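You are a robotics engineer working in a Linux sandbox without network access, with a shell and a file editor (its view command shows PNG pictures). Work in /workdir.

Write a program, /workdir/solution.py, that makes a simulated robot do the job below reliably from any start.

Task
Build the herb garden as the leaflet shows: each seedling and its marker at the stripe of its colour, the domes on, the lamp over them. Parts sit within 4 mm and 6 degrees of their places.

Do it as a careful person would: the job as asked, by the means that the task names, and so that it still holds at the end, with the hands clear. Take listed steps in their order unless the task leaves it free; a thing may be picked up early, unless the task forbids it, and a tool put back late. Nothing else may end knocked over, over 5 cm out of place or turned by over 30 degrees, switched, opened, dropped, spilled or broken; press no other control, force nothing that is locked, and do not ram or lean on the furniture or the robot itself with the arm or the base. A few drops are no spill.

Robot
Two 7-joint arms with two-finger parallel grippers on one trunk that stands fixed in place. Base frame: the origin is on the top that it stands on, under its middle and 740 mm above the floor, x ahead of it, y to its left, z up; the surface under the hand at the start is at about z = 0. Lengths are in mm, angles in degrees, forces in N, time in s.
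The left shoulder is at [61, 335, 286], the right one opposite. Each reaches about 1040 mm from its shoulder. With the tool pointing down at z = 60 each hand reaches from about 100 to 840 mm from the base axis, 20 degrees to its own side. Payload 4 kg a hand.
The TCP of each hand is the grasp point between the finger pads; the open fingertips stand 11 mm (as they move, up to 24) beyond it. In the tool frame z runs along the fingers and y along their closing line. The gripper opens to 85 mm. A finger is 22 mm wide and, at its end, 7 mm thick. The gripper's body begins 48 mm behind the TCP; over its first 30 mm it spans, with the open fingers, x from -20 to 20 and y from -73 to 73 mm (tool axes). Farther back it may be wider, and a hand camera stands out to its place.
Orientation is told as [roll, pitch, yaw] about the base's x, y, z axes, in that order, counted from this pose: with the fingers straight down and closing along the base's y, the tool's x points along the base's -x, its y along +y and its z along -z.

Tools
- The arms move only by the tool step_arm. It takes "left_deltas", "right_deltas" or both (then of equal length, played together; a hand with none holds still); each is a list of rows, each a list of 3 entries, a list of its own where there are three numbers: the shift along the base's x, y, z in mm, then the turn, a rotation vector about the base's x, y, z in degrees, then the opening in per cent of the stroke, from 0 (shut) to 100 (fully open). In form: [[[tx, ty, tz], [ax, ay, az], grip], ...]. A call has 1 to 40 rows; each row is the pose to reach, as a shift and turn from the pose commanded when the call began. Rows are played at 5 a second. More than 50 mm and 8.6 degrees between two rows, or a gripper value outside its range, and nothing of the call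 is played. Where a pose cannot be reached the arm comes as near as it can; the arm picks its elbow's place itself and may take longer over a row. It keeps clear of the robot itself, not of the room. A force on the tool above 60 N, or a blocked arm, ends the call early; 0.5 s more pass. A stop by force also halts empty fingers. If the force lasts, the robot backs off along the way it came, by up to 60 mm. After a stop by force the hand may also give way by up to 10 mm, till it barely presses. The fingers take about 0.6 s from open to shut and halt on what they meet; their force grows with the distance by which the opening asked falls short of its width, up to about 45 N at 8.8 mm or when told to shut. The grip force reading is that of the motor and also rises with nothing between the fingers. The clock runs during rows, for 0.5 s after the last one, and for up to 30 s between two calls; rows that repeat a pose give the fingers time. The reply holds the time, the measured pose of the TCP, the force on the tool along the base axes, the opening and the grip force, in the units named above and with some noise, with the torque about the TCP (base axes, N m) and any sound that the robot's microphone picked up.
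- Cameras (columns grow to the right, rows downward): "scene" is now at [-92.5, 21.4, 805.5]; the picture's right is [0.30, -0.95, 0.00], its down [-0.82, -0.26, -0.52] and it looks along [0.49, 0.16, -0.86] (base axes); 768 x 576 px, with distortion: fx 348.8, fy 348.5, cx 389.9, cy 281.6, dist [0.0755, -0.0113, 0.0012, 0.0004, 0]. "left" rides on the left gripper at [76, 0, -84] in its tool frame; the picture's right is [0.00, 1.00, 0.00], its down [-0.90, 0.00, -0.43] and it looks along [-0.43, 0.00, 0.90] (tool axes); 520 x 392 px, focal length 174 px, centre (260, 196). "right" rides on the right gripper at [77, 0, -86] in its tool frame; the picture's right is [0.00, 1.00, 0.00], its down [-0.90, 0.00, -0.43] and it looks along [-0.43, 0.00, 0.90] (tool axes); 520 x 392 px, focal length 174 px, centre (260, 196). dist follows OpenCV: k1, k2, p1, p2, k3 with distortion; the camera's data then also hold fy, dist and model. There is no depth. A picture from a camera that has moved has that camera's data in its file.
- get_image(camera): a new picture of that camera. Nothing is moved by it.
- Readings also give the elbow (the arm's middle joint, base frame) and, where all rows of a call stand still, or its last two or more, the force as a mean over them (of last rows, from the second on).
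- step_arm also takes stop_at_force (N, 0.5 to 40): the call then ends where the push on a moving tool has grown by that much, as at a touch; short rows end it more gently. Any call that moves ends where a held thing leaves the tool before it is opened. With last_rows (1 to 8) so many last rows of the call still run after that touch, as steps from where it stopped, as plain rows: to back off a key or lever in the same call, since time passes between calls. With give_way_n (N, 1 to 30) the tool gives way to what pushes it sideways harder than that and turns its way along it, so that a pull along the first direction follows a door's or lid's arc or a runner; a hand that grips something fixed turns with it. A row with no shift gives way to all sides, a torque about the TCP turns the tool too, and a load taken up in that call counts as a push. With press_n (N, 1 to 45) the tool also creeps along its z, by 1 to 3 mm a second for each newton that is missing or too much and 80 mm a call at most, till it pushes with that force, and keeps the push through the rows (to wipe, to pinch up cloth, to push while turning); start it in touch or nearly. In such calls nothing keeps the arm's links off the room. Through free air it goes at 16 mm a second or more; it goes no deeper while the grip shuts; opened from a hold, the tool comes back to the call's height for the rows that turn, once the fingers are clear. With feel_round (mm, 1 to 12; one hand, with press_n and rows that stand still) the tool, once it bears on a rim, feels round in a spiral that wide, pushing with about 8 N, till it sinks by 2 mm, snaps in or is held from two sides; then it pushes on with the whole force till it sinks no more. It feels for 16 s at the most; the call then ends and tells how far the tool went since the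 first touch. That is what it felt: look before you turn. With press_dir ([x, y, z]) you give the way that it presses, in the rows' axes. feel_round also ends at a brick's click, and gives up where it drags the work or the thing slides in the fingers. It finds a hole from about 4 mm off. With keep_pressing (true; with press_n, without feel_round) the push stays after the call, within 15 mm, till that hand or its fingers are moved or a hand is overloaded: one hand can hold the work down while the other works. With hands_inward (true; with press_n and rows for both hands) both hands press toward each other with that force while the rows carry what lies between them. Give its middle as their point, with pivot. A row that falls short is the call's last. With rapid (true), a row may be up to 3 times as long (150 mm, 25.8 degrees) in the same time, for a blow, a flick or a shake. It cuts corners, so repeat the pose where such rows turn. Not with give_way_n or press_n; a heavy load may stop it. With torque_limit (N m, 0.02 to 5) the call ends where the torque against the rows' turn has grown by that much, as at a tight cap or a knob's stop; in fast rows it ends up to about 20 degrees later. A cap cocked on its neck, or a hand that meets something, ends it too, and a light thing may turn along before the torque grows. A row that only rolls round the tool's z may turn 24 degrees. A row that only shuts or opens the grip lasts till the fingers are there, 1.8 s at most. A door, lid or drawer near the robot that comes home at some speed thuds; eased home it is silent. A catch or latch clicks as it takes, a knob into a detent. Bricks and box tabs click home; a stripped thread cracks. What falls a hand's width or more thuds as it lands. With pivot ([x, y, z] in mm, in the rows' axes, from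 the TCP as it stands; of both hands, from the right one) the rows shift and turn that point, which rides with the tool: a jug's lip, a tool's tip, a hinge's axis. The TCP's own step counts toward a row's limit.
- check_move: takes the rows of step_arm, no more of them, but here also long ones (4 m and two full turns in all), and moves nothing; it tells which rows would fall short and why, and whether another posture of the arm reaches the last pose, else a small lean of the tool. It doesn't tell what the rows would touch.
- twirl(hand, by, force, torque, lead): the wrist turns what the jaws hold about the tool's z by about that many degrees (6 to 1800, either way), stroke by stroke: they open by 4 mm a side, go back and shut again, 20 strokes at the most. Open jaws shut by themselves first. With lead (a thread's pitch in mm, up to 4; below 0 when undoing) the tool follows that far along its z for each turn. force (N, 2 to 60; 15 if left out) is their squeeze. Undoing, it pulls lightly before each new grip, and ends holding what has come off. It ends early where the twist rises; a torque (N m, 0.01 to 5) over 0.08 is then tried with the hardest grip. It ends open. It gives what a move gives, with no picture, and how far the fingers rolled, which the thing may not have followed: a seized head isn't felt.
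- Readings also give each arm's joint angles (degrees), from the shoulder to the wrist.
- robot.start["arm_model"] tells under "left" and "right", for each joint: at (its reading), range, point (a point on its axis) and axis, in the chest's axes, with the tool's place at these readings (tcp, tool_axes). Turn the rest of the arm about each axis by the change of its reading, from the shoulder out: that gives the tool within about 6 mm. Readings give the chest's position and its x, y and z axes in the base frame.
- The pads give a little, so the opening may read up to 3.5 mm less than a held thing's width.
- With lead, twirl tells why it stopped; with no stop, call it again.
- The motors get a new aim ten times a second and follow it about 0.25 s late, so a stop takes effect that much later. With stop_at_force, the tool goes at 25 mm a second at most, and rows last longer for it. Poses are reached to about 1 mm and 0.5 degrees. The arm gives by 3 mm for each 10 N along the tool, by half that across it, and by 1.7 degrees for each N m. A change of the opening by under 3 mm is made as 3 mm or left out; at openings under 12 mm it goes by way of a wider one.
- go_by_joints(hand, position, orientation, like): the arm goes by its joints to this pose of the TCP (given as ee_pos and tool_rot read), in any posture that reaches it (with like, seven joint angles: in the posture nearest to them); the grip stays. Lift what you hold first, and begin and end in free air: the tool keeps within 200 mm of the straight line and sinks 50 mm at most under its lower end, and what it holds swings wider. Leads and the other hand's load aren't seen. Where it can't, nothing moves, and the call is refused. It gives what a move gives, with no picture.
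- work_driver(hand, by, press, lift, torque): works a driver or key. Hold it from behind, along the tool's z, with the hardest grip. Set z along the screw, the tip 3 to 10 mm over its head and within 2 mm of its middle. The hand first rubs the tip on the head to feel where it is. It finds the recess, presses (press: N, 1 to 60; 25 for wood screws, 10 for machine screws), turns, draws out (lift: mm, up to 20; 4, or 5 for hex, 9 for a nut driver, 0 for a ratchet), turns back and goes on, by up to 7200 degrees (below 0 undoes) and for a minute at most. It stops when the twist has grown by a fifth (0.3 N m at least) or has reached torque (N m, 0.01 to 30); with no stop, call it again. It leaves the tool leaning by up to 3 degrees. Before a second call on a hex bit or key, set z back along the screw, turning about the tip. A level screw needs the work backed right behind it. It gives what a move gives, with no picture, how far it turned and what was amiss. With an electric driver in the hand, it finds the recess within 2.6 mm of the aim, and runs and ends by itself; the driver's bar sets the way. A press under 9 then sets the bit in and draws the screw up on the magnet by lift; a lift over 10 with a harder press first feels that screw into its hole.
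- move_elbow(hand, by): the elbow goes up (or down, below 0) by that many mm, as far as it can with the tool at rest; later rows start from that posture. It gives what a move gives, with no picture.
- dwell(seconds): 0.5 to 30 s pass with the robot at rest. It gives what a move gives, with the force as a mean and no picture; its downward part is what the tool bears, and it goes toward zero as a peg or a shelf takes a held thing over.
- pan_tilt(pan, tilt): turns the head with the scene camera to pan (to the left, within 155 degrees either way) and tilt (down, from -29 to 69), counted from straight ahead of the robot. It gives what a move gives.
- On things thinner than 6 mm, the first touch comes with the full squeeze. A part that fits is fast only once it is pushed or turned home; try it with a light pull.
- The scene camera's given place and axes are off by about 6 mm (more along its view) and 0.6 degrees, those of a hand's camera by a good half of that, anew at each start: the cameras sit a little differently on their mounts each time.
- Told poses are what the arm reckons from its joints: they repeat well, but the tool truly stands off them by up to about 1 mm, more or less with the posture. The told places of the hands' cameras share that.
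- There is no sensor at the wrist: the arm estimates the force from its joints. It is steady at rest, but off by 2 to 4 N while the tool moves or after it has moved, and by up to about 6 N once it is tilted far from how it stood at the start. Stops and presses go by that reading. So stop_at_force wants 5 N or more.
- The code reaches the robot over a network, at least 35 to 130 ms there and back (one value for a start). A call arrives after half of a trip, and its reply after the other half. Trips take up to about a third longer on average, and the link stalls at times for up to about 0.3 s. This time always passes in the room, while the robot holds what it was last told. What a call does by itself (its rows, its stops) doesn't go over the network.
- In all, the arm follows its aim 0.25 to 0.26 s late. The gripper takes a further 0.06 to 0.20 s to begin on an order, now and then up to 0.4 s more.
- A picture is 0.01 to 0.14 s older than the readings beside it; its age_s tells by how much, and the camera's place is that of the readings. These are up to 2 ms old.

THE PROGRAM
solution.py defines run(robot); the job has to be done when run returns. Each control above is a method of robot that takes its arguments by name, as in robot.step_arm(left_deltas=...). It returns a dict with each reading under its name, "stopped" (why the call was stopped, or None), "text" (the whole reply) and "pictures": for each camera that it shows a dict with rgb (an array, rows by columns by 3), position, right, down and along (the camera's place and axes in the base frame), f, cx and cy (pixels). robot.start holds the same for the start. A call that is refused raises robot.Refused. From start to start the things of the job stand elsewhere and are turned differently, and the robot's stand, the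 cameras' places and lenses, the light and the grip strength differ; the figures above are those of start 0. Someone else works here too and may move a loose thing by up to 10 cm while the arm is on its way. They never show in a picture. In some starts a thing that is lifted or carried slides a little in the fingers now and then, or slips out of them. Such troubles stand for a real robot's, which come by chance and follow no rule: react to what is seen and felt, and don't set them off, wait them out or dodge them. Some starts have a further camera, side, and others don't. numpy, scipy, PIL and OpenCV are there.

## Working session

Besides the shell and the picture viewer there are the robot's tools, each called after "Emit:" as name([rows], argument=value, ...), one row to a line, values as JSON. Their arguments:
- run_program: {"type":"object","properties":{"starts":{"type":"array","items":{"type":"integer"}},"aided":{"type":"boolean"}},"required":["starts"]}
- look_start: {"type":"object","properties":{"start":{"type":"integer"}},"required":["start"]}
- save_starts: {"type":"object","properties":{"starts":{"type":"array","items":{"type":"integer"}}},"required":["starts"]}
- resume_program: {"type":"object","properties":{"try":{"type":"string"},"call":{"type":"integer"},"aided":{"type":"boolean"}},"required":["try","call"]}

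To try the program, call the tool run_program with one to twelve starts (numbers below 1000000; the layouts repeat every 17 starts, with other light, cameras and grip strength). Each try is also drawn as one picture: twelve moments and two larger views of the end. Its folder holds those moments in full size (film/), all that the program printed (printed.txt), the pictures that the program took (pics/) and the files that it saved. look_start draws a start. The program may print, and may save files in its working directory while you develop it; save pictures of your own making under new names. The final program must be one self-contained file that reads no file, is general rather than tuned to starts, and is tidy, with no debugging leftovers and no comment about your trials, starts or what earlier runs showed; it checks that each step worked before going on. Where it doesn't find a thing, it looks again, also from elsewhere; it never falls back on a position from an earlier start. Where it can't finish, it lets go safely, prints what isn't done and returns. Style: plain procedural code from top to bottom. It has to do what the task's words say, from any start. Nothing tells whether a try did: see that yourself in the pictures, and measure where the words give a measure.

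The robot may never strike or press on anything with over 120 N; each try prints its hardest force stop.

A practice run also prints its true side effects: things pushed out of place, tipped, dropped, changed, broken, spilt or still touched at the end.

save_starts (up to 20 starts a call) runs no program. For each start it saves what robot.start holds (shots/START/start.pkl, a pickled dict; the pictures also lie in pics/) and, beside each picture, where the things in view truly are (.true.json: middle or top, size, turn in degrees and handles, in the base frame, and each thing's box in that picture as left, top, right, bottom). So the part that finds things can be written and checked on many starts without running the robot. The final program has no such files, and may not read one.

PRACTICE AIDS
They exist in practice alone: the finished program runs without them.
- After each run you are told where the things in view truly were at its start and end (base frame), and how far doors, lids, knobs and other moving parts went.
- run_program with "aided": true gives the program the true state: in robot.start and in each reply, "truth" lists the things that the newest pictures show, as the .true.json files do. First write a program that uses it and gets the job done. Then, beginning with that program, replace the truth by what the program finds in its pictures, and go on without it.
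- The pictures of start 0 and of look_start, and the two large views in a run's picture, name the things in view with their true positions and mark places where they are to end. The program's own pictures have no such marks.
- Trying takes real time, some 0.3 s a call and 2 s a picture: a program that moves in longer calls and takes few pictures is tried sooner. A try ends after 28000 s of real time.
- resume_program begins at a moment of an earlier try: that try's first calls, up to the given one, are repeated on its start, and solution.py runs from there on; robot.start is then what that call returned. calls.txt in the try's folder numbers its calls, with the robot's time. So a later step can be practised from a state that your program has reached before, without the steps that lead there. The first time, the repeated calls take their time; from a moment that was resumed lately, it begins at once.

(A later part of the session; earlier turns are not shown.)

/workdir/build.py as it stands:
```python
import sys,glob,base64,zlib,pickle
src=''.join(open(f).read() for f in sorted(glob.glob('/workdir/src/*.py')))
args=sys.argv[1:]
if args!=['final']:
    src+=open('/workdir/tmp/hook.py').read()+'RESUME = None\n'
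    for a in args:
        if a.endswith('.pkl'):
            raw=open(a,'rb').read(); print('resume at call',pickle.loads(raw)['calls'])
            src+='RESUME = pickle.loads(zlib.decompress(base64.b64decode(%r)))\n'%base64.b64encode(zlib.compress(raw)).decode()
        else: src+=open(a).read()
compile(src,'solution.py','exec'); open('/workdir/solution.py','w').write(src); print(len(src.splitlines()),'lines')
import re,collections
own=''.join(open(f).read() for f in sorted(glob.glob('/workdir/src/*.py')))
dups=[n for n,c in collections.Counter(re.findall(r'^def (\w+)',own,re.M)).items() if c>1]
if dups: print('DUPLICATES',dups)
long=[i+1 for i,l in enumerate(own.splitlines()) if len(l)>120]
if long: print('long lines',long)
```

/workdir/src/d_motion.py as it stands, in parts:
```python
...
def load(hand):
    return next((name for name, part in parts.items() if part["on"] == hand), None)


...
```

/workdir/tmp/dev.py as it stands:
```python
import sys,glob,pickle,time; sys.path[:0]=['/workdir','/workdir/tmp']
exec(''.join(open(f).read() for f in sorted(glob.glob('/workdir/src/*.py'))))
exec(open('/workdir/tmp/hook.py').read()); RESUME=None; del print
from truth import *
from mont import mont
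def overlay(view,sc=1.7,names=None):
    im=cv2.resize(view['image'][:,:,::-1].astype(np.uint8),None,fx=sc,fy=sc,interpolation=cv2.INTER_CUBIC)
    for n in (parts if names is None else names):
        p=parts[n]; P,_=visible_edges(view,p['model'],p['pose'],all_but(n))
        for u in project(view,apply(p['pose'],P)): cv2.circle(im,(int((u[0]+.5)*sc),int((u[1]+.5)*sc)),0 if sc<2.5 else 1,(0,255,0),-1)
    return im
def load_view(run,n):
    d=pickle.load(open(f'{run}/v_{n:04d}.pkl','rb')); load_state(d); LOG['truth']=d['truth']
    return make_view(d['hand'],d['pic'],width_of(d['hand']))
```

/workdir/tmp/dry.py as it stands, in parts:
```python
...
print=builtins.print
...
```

```bash
cd /workdir; cat src/a_frames.py src/c_vision.py
```

```text
"""Build the herb garden in the order of its leaflet.

The hands' cameras survey the table and calibrate themselves on what they see.
Each part is then looked at, picked up, measured in the fingers, set into its
place under a force guard and checked in a further picture.
Lengths are in mm, angles in degrees, forces in N; poses are 4 x 4 matrices.
"""
import functools
import itertools
import time

import cv2
import numpy as np
from scipy import ndimage
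from scipy.spatial import ConvexHull
from scipy.spatial.transform import Rotation

HANDS = ("left", "right")
state = {}      # the robot, its last reply, the grips, the camera mounts, the map of the table
parts = {}      # name -> {"model", "pose", "on": the part or hand that carries it}


# ---------------------------------------------------------------- poses

def pose(x=0., y=0., z=0., yaw=0., pitch=0., roll=0.):
    T = np.eye(4)
    T[:3, :3] = Rotation.from_euler("xyz", [roll, pitch, yaw], degrees=True).as_matrix()
    T[:3, 3] = x, y, z
    return T


def twist(step):
    """The pose of a shift and a rotation vector."""
    T = np.eye(4)
    T[:3, :3] = Rotation.from_rotvec(step[3:], degrees=True).as_matrix()
    T[:3, 3] = step[:3]
    return T


def difference(A, B):
    """The shift and the rotation vector that lead from pose A to pose B, in base axes."""
    turn = Rotation.from_matrix(B[:3, :3] @ A[:3, :3].T).as_rotvec(degrees=True)
    return np.r_[B[:3, 3] - A[:3, 3], turn]


def displaced(T, step):
    """A pose after a shift and a turn about its own origin, both in base axes."""
    moved = twist(np.r_[step, 0., 0., 0.][:6])
    moved[:3, :3] = moved[:3, :3] @ T[:3, :3]
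    moved[:3, 3] += T[:3, 3]
    return moved


def raised(T, height):
    return T + height * np.outer([0., 0., 1., 0.], [0., 0., 0., 1.])


def inverse(T):
    return np.linalg.inv(T)


def apply(T, points):
    return np.asarray(points, float) @ T[:3, :3].T + T[:3, 3]


def norm(vectors):
    return np.linalg.norm(vectors, axis=-1)


def unit(vectors):
    return vectors / np.maximum(norm(vectors), 1e-9)[..., None]


def bearing(vector):
    return np.degrees(np.arctan2(vector[..., 1], vector[..., 0]))


def wrap(angle):
    return (angle + 180.) % 360. - 180.


def tilt(T):
    return np.degrees(np.arccos(np.clip(T[..., 2, 2], -1., 1.)))


# ---------------------------------------------------------------- pictures

ROWS = 300          # farther down, a hand's picture shows only the gripper
HAIR = np.array([0.5, 0.5])


def classify(image):
    """Masks of the materials, from each pixel's colour relative to the table's."""
    logs = np.log(cv2.GaussianBlur(image, (0, 0), 0.7) + 6)
    tints = np.stack([logs[..., 0] - logs[..., 1], logs[..., 2] - logs[..., 1], logs.mean(2)], -1)
    red, blue = tints[::2, ::2, 0], tints[::2, ::2, 1]
    brown = (red > 0.17) & (red < 0.44) & (abs(blue + 0.75 * red) < 0.12)
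    table = np.median(tints[::2, ::2][brown], 0) if brown.sum() > 500 else np.array([0.3, -0.22, 4.5])
    a, b, light = np.moveaxis(tints - table, -1, 0)
    c = b + 0.75 * a
    return {"table": (a > -0.17) & (a < 0.12) & (c > -0.11) & (c < 0.14) & (light < 0.65) & (light > -1.),
            "wood": (a > -0.18) & (a < 0.15) & (c < -0.11) & (b > -0.58) & (b < -0.06),
            "clay": (a > 0.12) & (b < -0.3 * a), "orange": (a > 0.06) & (b < -0.11),
            "red": (a > 0.2) & (b > -0.3 * a), "purple": (b > 0.32) & (a > -0.2),
            "yellow": (b < -0.5) & (a > -0.25) & (a < 0.1), "green": (a < -0.3) & (b > -0.13) & (b < 0.11),
            "white": (a > -0.42) & (a < -0.14) & (b > 0.08) & (light > 0.45),
            "clear": (a > -0.45) & (a < -0.19) & (b > 0.09) & (b < 0.32) & (light > -0.1)}


def told_camera(picture):
    T = np.eye(4)
    T[:3] = np.array([picture["right"], picture["down"], picture["along"], picture["position"]]).T
    return T


def make_view(hand, picture, width):
    image = picture["rgb"][:ROWS].astype(np.float32)
    told = told_camera(picture)
    view = dict(hand=hand, image=image, told=told, f=picture["f"], tool=told @ state["tool_in_camera"][hand],
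                centre=np.array([picture["cx"], picture["cy"]]) - HAIR, masks=classify(image))
    fingers = np.zeros(image.shape[:2], np.uint8)
    for span in sum(finger_spans(width), []):
        fill(fingers, project(view, apply(view["tool"], list(itertools.product(*span)))), 1)
    view["clear"] = cv2.dilate(fingers, disc(2 if state["calibrated"] else 8)) == 0
    return view


def camera(view):
    return view["told"] @ state["mount"][view["hand"]]


def project(view, points):
    C = camera(view)
    local = (points - C[:3, 3]) @ C[:3, :3]
    return local[:, :2] / np.maximum(local[:, 2:], 5.) * view["f"] + view["centre"]


def rays_of(view, pixels):
    return unit(np.c_[(pixels - view["centre"]) / view["f"], np.ones(len(pixels))]) @ camera(view)[:3, :3].T


def on_level(view, rays, z):
    """Where rays from the camera meet the level z."""
    eye = camera(view)[:3, 3]
    return eye + rays * (z - eye[2]) / np.minimum(rays[:, 2:], -0.05)


def lookup(mask, pixels):
    """A mask's values at these pixels; false outside the picture."""
    u, v = np.round(pixels).astype(int).T
    inside = (u >= 2) & (v >= 2) & (u < mask.shape[1] - 2) & (v < mask.shape[0] - 2)
    return inside & mask[v * inside, u * inside]


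def disc(radius):
    return cv2.getStructuringElement(cv2.MORPH_ELLIPSE, (2 * radius + 1, 2 * radius + 1))


def fill(canvas, pixels, value):
    if len(pixels):
        cv2.fillConvexPoly(canvas, cv2.convexHull(np.round(pixels * 8).astype(np.int32)), int(value), shift=3)


def in_front(view, corners):
    """The corners of a convex piece once what lies behind the camera is cut off."""
    C = camera(view)
    depth = (corners - C[:3, 3]) @ C[:3, 2] - 12
    ahead = depth > 0
    if ahead.all():
        return corners
    shares = depth[ahead, None] / (depth[ahead, None] - depth[~ahead])
    cuts = corners[ahead, None] + shares[..., None] * (corners[~ahead] - corners[ahead, None])
    return np.vstack([corners[ahead], cuts.reshape(-1, 3)])


def paint(view, model, T, canvas, corner=(0, 0), scale=1.):
    """Draw each piece's number, counted from 1, the nearest last."""
    eye = apply(inverse(T), camera(view)[:3, 3])
    order = sorted(range(len(model)), key=lambda i: ("planes" not in model[i], -norm(model[i]["middle"] - eye)))
    for i in order:
        if "planes" in model[i] or (model[i]["colour"] and eye[2] > model[i]["middle"][2]):
            pixels = project(view, in_front(view, apply(T, model[i]["corners"])))
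            fill(canvas, (pixels + HAIR) / scale - HAIR - corner, i + 1)
    return canvas


def silhouettes(view, names):
    canvas = np.zeros(view["clear"].shape, np.uint8)
    for name in names:
        paint(view, parts[name]["model"], parts[name]["pose"], canvas)
    return canvas > 0


def explained(view, names):
    """The pixels that show these parts in their own colours."""
    own = [silhouettes(view, [name]) & view["masks"].get(parts[name]["model"][0]["colour"], True) for name in names]
    return np.any(own, axis=0)


# ---------------------------------------------------------------- fitting a model to edges

def outline(model, eye):
    """Points and directions of the edges that face an eye given in the model's frame."""
    rows = np.vstack([piece["edges"] for piece in model if piece["edges"] is not None])
    points, along, a, b, rounding = rows[:, :3], rows[:, 3:6], rows[:, 6:9], rows[:, 9:12], rows[:, 12:]
    sight = unit(eye - points)
    front_a, front_b = (sight * a).sum(1) > 0, (sight * b).sum(1) > 0
    shown = np.where(rounding[:, 0] > 0, front_a != front_b, front_a | front_b)
    out = unit(np.cross(along, sight))
    out *= np.sign((out * (a + b)).sum(1))[:, None]
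    points, along = [(points + out * rounding)[shown]], [along[shown]]
    for piece in model:
        if "profile" not in piece or piece["edges"] is None:
            continue
        offset = eye - piece["foot"]
        for (r0, z0), (r1, z1) in zip(piece["profile"], piece["profile"][1:]):
            cosine = (r0 + (r1 - r0) * (offset[2] - z0) / (z1 - z0)) / max(norm(offset[:2]), 1e-6)
            for angle in np.arctan2(offset[1], offset[0]) + np.array([-1, 1]) * np.arccos(np.clip(cosine, -1, 1)):
                if abs(cosine) < 1:
                    ends = [piece["foot"] + [r * np.cos(angle), r * np.sin(angle), z] for r, z in ((r0, z0), (r1, z1))]
                    points.append(stations(*ends))
                    along.append(np.tile(unit(ends[1] - ends[0]), (len(points[-1]), 1)))
    return np.vstack(points), np.vstack(along)


def depths(points, eye, model, T, shrink=0.):
    """How far the rays from an eye through these points run before they enter a solid of a model."""
    back = inverse(T)
    sights, eye, nearest = unit(points - eye) @ T[:3, :3], apply(back, eye), np.full(len(points), np.inf)
    for piece in solids(model):
        near = np.flatnonzero(norm(np.cross(sights, piece["middle"] - eye)) < piece["radius"] + 2)
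        if len(near):
            normals, offsets = piece["planes"][:, :3], piece["planes"][:, 3] + shrink
            rates = sights[near] @ normals.T
            crossing = -(normals @ eye + offsets) / np.where(abs(rates) < 1e-9, 1e-9, rates)
            enters = np.where(rates <= -1e-9, crossing, 0.).max(1)
            leaves = np.where(rates > -1e-9, crossing, np.inf).min(1)
            nearest[near] = np.minimum(nearest[near], np.where(enters < leaves, enters, np.inf))
    return nearest


def in_sight(view, points, others):
    """Which points are in the picture and hidden neither by the fingers nor by these parts."""
    C = camera(view)
    shown = lookup(view["clear"], project(view, points)) & ((points - C[:3, 3]) @ C[:3, 2] > 25)
    for name in others:
        part, left = parts[name], points[shown]
        shrink = -1.5 if part["on"] in HANDS else 0.3
        shown[shown] = depths(left, C[:3, 3], part["model"], part["pose"], shrink) > norm(left - C[:3, 3])
    return shown


def visible_edges(view, model, T, others):
    """The model's edge points that the view should show, and their directions, in the model's frame."""
    eye = camera(view)[:3, 3]
    points, along = outline(model, apply(inverse(T), eye))
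    world = apply(T, points)
    keep = in_sight(view, world, others) & (depths(world, eye, model, T, 0.4) > norm(world - eye))
    return points[keep], along[keep]


def probe(view, model, T, others, reach):
    """For each visible edge point: its pixel, its normal there and the contrast along that normal."""
    points, along = visible_edges(view, model, T, others)
    if len(points) < 8:
        return None
    world, C = apply(T, points), camera(view)
    pixels = project(view, world)
    tangents = project(view, apply(T, points + along * 0.1)) - pixels
    weights = np.minimum(norm(tangents) * 20, 1.)
    tangents = unit(tangents)
    normals = tangents[:, ::-1] * [1, -1]
    local = (world - C[:3, 3]) @ C[:3, :3]
    slopes = np.c_[normals, -(normals * local[:, :2]).sum(1) / local[:, 2]] * view["f"] / local[:, 2:] @ C[:3, :3].T
    steps = np.arange(-reach - 1, reach + 1.1, 0.5)
    colours = 0.
    for side in (-1, 0, 1):
        grid = ((pixels + side * tangents)[:, None] + normals[:, None] * steps[:, None]).astype(np.float32)
        colours += cv2.remap(view["image"], grid, None, cv2.INTER_CUBIC, borderMode=cv2.BORDER_REPLICATE) / 3
    colours = colours @ model[0].get("channels", np.eye(3))
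    return dict(points=points, world=world, pixels=pixels, normals=normals, slopes=slopes, weights=weights,
                contrast=norm(colours[:, 2:] - colours[:, :-2]))


def probe_all(views, model, T, others, reach):
    """The probes of several views as one; its contrast is sampled every half pixel."""
    probes = [edges for edges in (probe(view, model, T, others, reach) for view in views) if edges]
    return {key: np.concatenate([edges[key] for edges in probes]) for key in probes[0]} if probes else None


def jacobian(edges, F):
    """How far each edge point moves along its normal, in pixels, for a twist in frame F."""
    turning = np.cross(edges["world"] - F[:3, 3], edges["slopes"]) * np.pi / 180
    return np.c_[edges["slopes"] @ F[:3, :3], turning @ F[:3, :3]]


def nearest_edges(edges, reach):
    """The offset of the best contrast peak near each point, and how much it counts."""
    contrast = edges["contrast"]
    steps = (np.arange(contrast.shape[1]) - contrast.shape[1] // 2) / 2
    left, mid, right = contrast[:, :-2], contrast[:, 1:-1], contrast[:, 2:]
    merit = np.sqrt(mid) * (mid >= left) * (mid > right) * np.exp(-(steps[1:-1] / reach) ** 2)
    rows, best = np.arange(len(merit)), merit.argmax(1)
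    a, b, c = left[rows, best], mid[rows, best], right[rows, best]
    offsets = steps[best + 1] + 0.25 * np.clip((a - c) / np.minimum(a - 2 * b + c, -1e-6), -1, 1)
    return offsets, (merit.max(1) > 0) * b ** 4 / (b ** 4 + 9. ** 4)


def best_jump(edges, J, spread):
    """Of many twists within the spread, the one that lays the most points on edges."""
    strength = ndimage.gaussian_filter1d(edges["contrast"] ** 2 / (edges["contrast"] ** 2 + 25. ** 2), 1., axis=1)
    some = np.arange(0, len(J), 1 + len(J) // 300)
    draws, best = np.random.default_rng(0).normal(size=(900, 6)), np.zeros(6)
    draws[0] = 0
    for scale in (1., 0.35):
        tried = best + draws * scale
        index = np.clip(np.round(2 * (tried * spread) @ J[some].T) + strength.shape[1] // 2, 0, strength.shape[1] - 1)
        merit = strength[some, index.astype(int)] @ edges["weights"][some] / edges["weights"][some].sum()
        best = tried[np.argmax(merit - 0.004 * (tried ** 2).sum(1))]
    return best * spread


def fit(views, model, start, spread, others=(), frame=None):
    """The pose that lays a model on the pictures' edges.

    spread: how far the start pose may be off, as three shifts and three turns in the axes of frame.
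    The result's support is the share of the visible edge points that found an edge.
    """
    F = pose(*start[:3, 3]) if frame is None else frame
    spread, T, step = np.array(spread, float), start, np.zeros(6)
    edges = probe_all(views, model, T, others, 12)
    if edges:
        step = best_jump(edges, jacobian(edges, F), spread)
    for reach in (2.5, 1.5, 1.5, 1.):
        T = F @ twist(step) @ inverse(F) @ start
        edges = probe_all(views, model, T, others, 3)
        if edges is None:
            return dict(pose=start, support=0., count=0)
        J = jacobian(edges, F @ twist(np.r_[step[:3], 0., 0., 0.]))
        offsets, found = nearest_edges(edges, reach)
        change = np.zeros(6)
        for _ in range(4):
            misses = offsets - J @ change
            weights = edges["weights"] * found / (1 + (misses / (0.35 * reach)) ** 2) / 0.6 ** 2
            H = (J.T * weights) @ J + np.diag(spread ** -2.)
            change = np.linalg.solve(H, (J.T * weights) @ offsets - step / spread ** 2)
        step = step + change
< truncated lines 348-357 >
...our"] == colour]))
    pixels = pixels[::1 + len(pixels) // 500, ::-1]
    rays = rays_of(view, pixels)
    reach = depths(C[:3, 3] + rays, C[:3, 3], model, T)
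    points = C[:3, 3] + rays * np.minimum(reach, 2000.)[:, None]
    shown = np.isfinite(reach) & in_sight(view, points, others)
    return lookup(view["masks"][colour], pixels[shown]).mean() if shown.any() else 0.


def all_but(name):
    return [other for other in parts if other != name]


def carried():
    return [name for name, part in parts.items() if part["on"] in HANDS]


def top(name):
    return max(apply(parts[name]["pose"], piece["corners"])[:, 2].max() for piece in parts[name]["model"])


# ---------------------------------------------------------------- searching a picture

def corners_of(model):
    return np.vstack([piece["corners"] for piece in solids(model)])


def hub_of(model):
    return corners_of(model).mean(0)


def match(view, model, T, masks, leeway):
    """Slide the model's coloured silhouette over the picture; the best score and the pose there."""
    corners = apply(T, corners_of(model))
    pixels, middle = project(view, corners), apply(T, model[0]["middle"])
    size = np.ptp(pixels, axis=0).max()
    level = int(np.clip(np.log2(size / 36), 0, 2))
    scale = 2 ** level
    corner = np.floor(pixels.min(0) / scale).astype(int) - 4
    width, height = np.ceil(pixels.max(0) / scale).astype(int) + 5 - corner
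    if size > 600 or (middle - camera(view)[:3, 3]) @ camera(view)[:3, 2] < 25:
        return 0., T
    canvas = paint(view, model, T, np.zeros((height, width), np.uint8), corner, scale)
    colours = np.array([None] + [piece["colour"] for piece in model])[canvas]
    solid = (canvas > 0).astype(np.uint8)
    around = (cv2.dilate(solid, disc(3)) > cv2.dilate(solid, disc(1))) | (colours == "other")
    present = [colour for colour in masks if (colours == colour).sum() > 3]
    if model[0]["colour"] not in present:
        return 0., T
    pad = int(leeway * view["f"] / norm(middle - camera(view)[:3, 3]) / scale) + 2 if leeway else 0
    scores = 0.
    for colour in present:
        inside = colours == colour
        kernel = (inside / inside.sum() - around / around.sum()).astype(np.float32) / len(present)
        shift = np.array([[1., 0., pad - corner[0]], [0., 1., pad - corner[1]]])
        patch = cv2.warpAffine(masks[colour][level], shift, (width + 2 * pad, height + 2 * pad))
        scores = scores + cv2.matchTemplate(patch, kernel, cv2.TM_CCORR)
    _, score, _, place = cv2.minMaxLoc(scores)
    ray = rays_of(view, project(view, middle[None]) + (np.array(place) - pad) * scale)
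    return score, displaced(T, on_level(view, ray, middle[2])[0] - middle)


def pyramids(view, model, ignore=False):
    """The masks of the model's colours at three scales."""
    masks = {}
    for colour in {piece["colour"] for piece in model} & set(view["masks"]):
        mask = (view["masks"][colour] & view["clear"] & np.logical_not(ignore)).astype(np.float32)
        masks[colour] = [cv2.resize(mask, None, fx=k, fy=k, interpolation=cv2.INTER_AREA) for k in (1, 0.5, 0.25)]
    return masks


def search(view, model, stance, turns, ignore, most, around=None):
    """Poses at which the picture may show the model, best first.

    stance: how the model rests; turns: in how many directions it is tried;
    ignore: pixels that other parts explain; around: a point and a radius that limit the search.
    """
    masks = pyramids(view, model, ignore)
    hub, cell = model[0]["middle"] if len(model) < 5 else hub_of(model), 40. + 30 * (turns > 1)
    spots = np.argwhere(cv2.erode(masks[model[0]["colour"]][0], np.ones((2, 2)))[::2, ::2] > 0)[:, ::-1] * 2.
    rays = rays_of(view, spots)
    ground = on_level(view, rays[rays[:, 2] < -0.45], apply(stance, hub)[2])[:, :2]
    ground = ground[off_table(ground) < 0]
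    if around:
        ground = ground[norm(ground - around[0][:2]) < around[1]]
    cells, index, counts = np.unique(np.floor(ground / cell), axis=0, return_inverse=True, return_counts=True)
    found = []
    for i in np.flatnonzero(counts >= 3):
        seed = ground[index.ravel() == i].mean(0)
        for turn in np.arange(turns) * 360. / turns:
            T = pose(yaw=turn) @ stance
            T[:2, 3] += seed - apply(T, hub)[:2]
            found.append(match(view, model, T, masks, cell * 0.7))
    best = []
    for score, T in sorted(found, key=rating, reverse=True):
        if score < 0.2 or len(best) == most:
            break
        if not any(alike(model, T, other, turns) for _, other in best):
            best.append((score, T))
    for spin in (180. / turns, 90. / turns, 45. / turns) if turns > 1 else (0.,):
        variants = [[turned_about(T, hub, [0., 0., turn]) for turn in {0., -spin, spin}] for _, T in best]
        best = [max((match(view, model, T, masks, 12.) for T in poses), key=rating) for poses in variants]
    return sorted((item for item in best if item[0] > 0.3), key=rating, reverse=True)


def triangulate(views, model, masks, T):
    """Lift and turn a model that suits the first of two views until its silhouette suits both."""
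    def rated(T):
        score, T = match(views[0], model, T, masks[0], 6.)
        return score + match(views[1], model, T, masks[1], 0.)[0], T

    hub = hub_of(model)
    sight = camera(views[0])[:3, 3] - apply(T, hub)
    best = max((rated(displaced(T, rise * sight / sight[2])) for rise in range(0, 90, 5)), key=rating)
    for size in (24., 24., 12., 12., 12., 6., 6., 6.):
        moves = [displaced(best[1], sign * size / 4 * unit(sight)) for sign in (-1, 1)]
        moves += [turned_about(best[1], hub, size * axis) for axis in np.vstack([np.eye(3), -np.eye(3)])]
        best = max([best] + [rated(move) for move in moves], key=rating)
    return best[1]


def rating(item):
    return item[0]


def turned_about(T, hub, turn):
    about = pose(*apply(T, hub))
    return about @ twist(np.r_[0., 0., 0., turn]) @ inverse(about) @ T


def alike(model, A, B, turns):
    hub = hub_of(model)
    return norm(apply(A, hub) - apply(B, hub)) < 25 and (turns == 1 or norm(difference(A, B)[3:]) < 40)


# ---------------------------------------------------------------- the map of free space

CELL = 15.
GRID_CORNER, GRID_SHAPE = np.array([-240., -1080., 0.]), (82, 145, 21)
GRID = GRID_CORNER + CELL * np.indices(GRID_SHAPE).reshape(3, -1).T


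def large_patches(mask):
    """A mask without its specks, such as the brown things that are printed on the leaflet."""
    closed = cv2.morphologyEx(mask.astype(np.uint8), cv2.MORPH_CLOSE, disc(1))
    labels = ndimage.label(cv2.morphologyEx(closed, cv2.MORPH_OPEN, disc(3)))[0]
    return (labels > 0) & (np.bincount(labels.ravel())[labels] > 1200)


def carve(view):
    """Mark as free all space through which the view sees the table or a known part."""
    C = camera(view)
    known = silhouettes(view, [name for name, part in parts.items() if not part.get("lost")])
    known = cv2.dilate(known.astype(np.uint8), disc(2)) > 0
    known &= cv2.dilate(silhouettes(view, carried()).astype(np.uint8), disc(4)) == 0
    for key, mask in (("bare", view["masks"]["table"]), ("free", view["masks"]["table"] | known)):
        left = np.flatnonzero(~state[key] & ((GRID[:, 2] == 0) | (key == "free")))
        left = left[((GRID[left] - C[:3, 3]) @ C[:3, 2] > 20) & (unit(GRID[left] - C[:3, 3])[:, 2] < -0.4)]
        state[key][left] = lookup(large_patches(mask & view["clear"]), project(view, GRID[left]))
    bare = ndimage.binary_opening(state["bare"].reshape(GRID_SHAPE)[:, :, 0], iterations=2)
    labels, count = ndimage.label(ndimage.binary_dilation(bare, iterations=3))
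    if count:
        table = bare & (labels == 1 + np.argmax(np.bincount(labels.ravel())[1:]))
        state["table"] = table_sides(GRID_CORNER[:2] + CELL * np.argwhere(table))
    state["clutter"] = None


def table_sides(seen):
    """The sides of the rectangle that these points fill; stray patches at its far sides are cut off."""
    sides = ConvexHull(cv2.boxPoints(cv2.minAreaRect(seen.astype(np.float32)))).equations
    for side in sides:
        strips = np.bincount(np.round(-(seen @ side[:2] + side[2]) / CELL).astype(int))
        side[2] += CELL * np.argmax(strips > 0.25 * strips.max()) * (side[0] > -0.5)
    return sides


def off_table(points, walls=False):
    """How far points lie outside the table as far as it was seen; with walls, the robot's side is open."""
    sides = state["table"][state["table"][:, 0] > -0.5] if walls else state["table"]
    return (points[:, :2] @ sides[:, :2].T + sides[:, 2]).max(1)


def clutter_distance(points):
    """How far points are from things on the table that are no part of the kit."""
    if state["clutter"] is None:
        filled = (~state["free"] & (off_table(GRID) < -CELL)).reshape(GRID_SHAPE)
        filled[:, :, 0] = ndimage.binary_opening(filled[:, :, 0], np.ones((2, 2)))
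        for z in range(1, GRID_SHAPE[2]):
            filled[:, :, z] &= ndimage.binary_dilation(filled[:, :, z - 1]) if z % 2 else filled[:, :, z - 1]
        state["clutter"] = (ndimage.distance_transform_edt(~filled) - 0.5) * CELL
    index = (points - GRID_CORNER) / CELL
    above = np.maximum(index[:, 2] - GRID_SHAPE[2] + 1, 0) * CELL
    return ndimage.map_coordinates(state["clutter"], index.T, order=1, mode="nearest") + above


# ---------------------------------------------------------------- taking stock

ROUND = ["pot", "dome", "float"] + [herb + " seedling" for herb in HERBS]
WANTED = {"tank": 1, "deck": 1, "full rack": 1, "lamp": 1, "pot": 3, "dome": 3, "float": 1}
WANTED.update({herb + " seedling": 1 for herb in HERBS})
FROM_AFAR = (5., 5., 6., 0.3, 0.3, 2.)


def share_in_sight(view, model, T, others):
    """How much of a model's outline the view shows."""
    whole = outline(model, apply(inverse(T), camera(view)[:3, 3]))[0]
    return in_sight(view, apply(T, whole), others).mean()


def evidence(views, model, T):
    """How strongly the views, taken together, speak for a model near this pose, its pose by them and its sightings."""
    for _ in range(2):
        total, sightings = 0., []
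        for view in views:
            if share_in_sight(view, model, T, parts) > 0.6:
                found = fit([view], model, T, FROM_AFAR, parts)
                merit = (found["support"] + match(view, model, found["pose"], pyramids(view, model), 3.)[0]) / 2
                total += max(merit - 0.47, -0.15)
                sightings += [(view, found)] if merit > 0.53 else []
        if not sightings:
            break
        T = displaced(T, np.median([difference(T, found["pose"]) for _, found in sightings], 0) * [1, 1, 0, 0, 0, 1])
    return total * bool(sightings), T, sightings


def names_of(kind):
    return [kind] if WANTED[kind] == 1 else [f"{kind} {i + 1}" for i in range(WANTED[kind])]


def take_stock(views):
    """Search the views for the parts not yet known; every sighting is kept for the calibration."""
    for kind, wanted in WANTED.items():
        model, turns = MODELS[kind], 1 if kind in ROUND else 20
        names = [name for name in names_of(kind) if name not in parts]
        leads, weighed = [], []
        for view in views if names else []:
            if kind not in view.setdefault("leads", {}):
                view["leads"][kind] = search(view, model, np.eye(4), turns, silhouettes(view, parts), 2 + wanted)
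            leads += view["leads"][kind]
        for _, T in sorted(leads, key=rating, reverse=True):
            taken = [other for _, other, _ in weighed] + [p["pose"] for p in parts.values() if p["model"] is model]
            if len(weighed) < 3 + wanted and not any(alike(model, T, other, turns) for other in taken):
                total, T, sightings = evidence(views, model, T)
                weighed += [] if any(alike(model, T, other, turns) for other in taken) else [(total, T, sightings)]
        for name, (total, T, sightings) in zip(names, sorted(weighed, key=rating, reverse=True)):
            if total > 0.12:
                parts[name] = dict(model=model, pose=T, on=None, sightings=sightings)


def adjust(views, tolerance):
    """Solve for the cameras' mounts and the parts' places from all sightings at once.

    A sighting that misses by much more than the tolerance, in pixels, counts for little.
    """
    names = [name for name in parts if parts[name].get("sightings")]
    slots = {key: 6 * i + np.arange(6) for i, key in enumerate(list(HANDS) + names + [id(view) for view in views])}
    spread = np.r_[[4., 4., 7., 0.35, 0.35, 0.35] * 2, [50., 50., 0.05, 0.01, 0.01, 20.] * len(names),
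                   [0.4, 0.4, 0.4, 0.06, 0.06, 0.06] * len(views)]
    for _ in range(4):
        H, g = np.diag(spread ** -2.), np.zeros(len(spread))
        for hand in HANDS:
            g[slots[hand]] = -difference(np.eye(4), state["mount"][hand]) / spread[slots[hand]] ** 2
        for name in names:
            T = parts[name]["pose"]
            for view, found in parts[name]["sightings"]:
                edges = dict(found, world=apply(T, found["points"]))
                misses = ((found["pixels"] - project(view, edges["world"])) * found["normals"]).sum(1)
                weights = found["weights"] / (1 + np.average(misses ** 2, weights=found["weights"]) / tolerance ** 2)
                by_camera = -jacobian(edges, camera(view))
                J = np.c_[jacobian(edges, T), by_camera, by_camera]
                index = np.r_[slots[name], slots[view["hand"]], slots[id(view)]]
                H[np.ix_(index, index)] += (J.T * weights) @ J
                g[index] += (J.T * weights) @ misses
        change = np.linalg.solve(H, g)
        for hand in HANDS:
            state["mount"][hand] = state["mount"][hand] @ twist(change[slots[hand]])
        for name in names:
            parts[name]["pose"] = parts[name]["pose"] @ twist(change[slots[name]])


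def sightings_of(views, name, T, spread):
    """The views that show a part near this pose, each with its fit."""
    fits = [(view, fit([view], parts[name]["model"], T, spread, all_but(name))) for view in views]
    return [(view, found) for view, found in fits if found["support"] > 0.4 and found["count"] > 25]


def calibrate(views):
    """Find every part's edges in every view and adjust, more narrowly each time."""
    for name in ("tank", "deck", "full rack"):      # these look much the same after a half turn
        either = [parts[name]["pose"] @ pose(yaw=turn) for turn in (0., 180.)]
        parts[name]["pose"] = max(either, key=lambda T: sum(
            found["support"] * found["count"] for _, found in sightings_of(views, name, T, FROM_AFAR)))
    spreads = (FROM_AFAR, (2., 2., 2., 0.2, 0.2, 0.6), (0.7, 0.7, 0.7, 0.1, 0.1, 0.2))
    for spread, tolerance in zip(spreads, (2., 1., 0.7)):
        for name, part in parts.items():
            if "sightings" in part:
                part["sightings"] = sightings_of(views, name, part["pose"], spread)
        adjust(views, tolerance)
```

```bash
cd /workdir; ls shots | tr '\n' ' '; python3 - <<'E'
import json,glob
for f in sorted(glob.glob('/workdir/shots/3/**/*.true.json',recursive=True))[:3]:
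    d=json.load(open(f))
    items = d if isinstance(d,list) else d.get('things',d)
    for t in (items if isinstance(items,list) else items.values()):
        if isinstance(t,dict) and 'pot' in str(t.get('name','')): print(f[-25:],t.get('name'),t.get('middle'))
E
python3 build.py; time python3 tmp/dry.py $(awk '{print $2}' tmp/layouts.txt) | grep -v grasp
```

```text
0 1 10 11 12 13 14 15 16 2 3 4 5 6 7 8 9 3/pics/000_left.true.json wick pot None
3/pics/000_left.true.json wick pot None
3/pics/000_left.true.json wick pot None
/pics/000_right.true.json wick pot None
/pics/000_right.true.json wick pot None
/pics/000_right.true.json wick pot None
/pics/000_scene.true.json wick pot None
/pics/000_scene.true.json wick pot None
/pics/000_scene.true.json wick pot None
2285 lines
runs/022_start51 rest [np.float64(50.0), np.float64(-10.0)]
  sim 439
runs/021_start52 rest [np.float64(35.0), np.float64(-50.0)]
  sim 451
runs/022_start53 rest [np.float64(50.0), np.float64(-35.0)]
  sim 457
runs/021_start54 rest [np.float64(0.0), np.float64(-50.0)]
  sim 414
runs/021_start55 rest [np.float64(45.0), np.float64(-50.0)]
  sim 420
runs/021_start56 rest [np.float64(45.0), np.float64(-50.0)]
  sim 431
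runs/021_start57 rest [np.float64(0.0), np.float64(-50.0)]
  sim 399
runs/022_start58 rest [np.float64(50.0), np.float64(-5.0)]
  sim 445
runs/022_start59 rest [np.float64(50.0), np.float64(-30.0)]
  sim 404
runs/022_start60 rest [np.float64(0.0), np.float64(-50.0)]
  sim 417
runs/022_start61 rest [np.float64(50.0), np.float64(-5.0)]
  sim 394
runs/022_start62 rest [np.float64(50.0), np.float64(0.0)]
  sim 466
runs/022_start63 rest [np.float64(50.0), np.float64(-5.0)]
  sim 407
runs/022_start47 rest [np.float64(50.0), np.float64(-30.0)]
  sim 421
runs/022_start65 rest [np.float64(20.0), np.float64(-50.0)]
  sim 435
runs/022_start66 rest [np.float64(50.0), np.float64(-30.0)]
  sim 438
runs/022_start50 rest [np.float64(0.0), np.float64(-50.0)]
  sim 435
real	1m55.960s
user	2m1.688s
sys	0m0.167s
```

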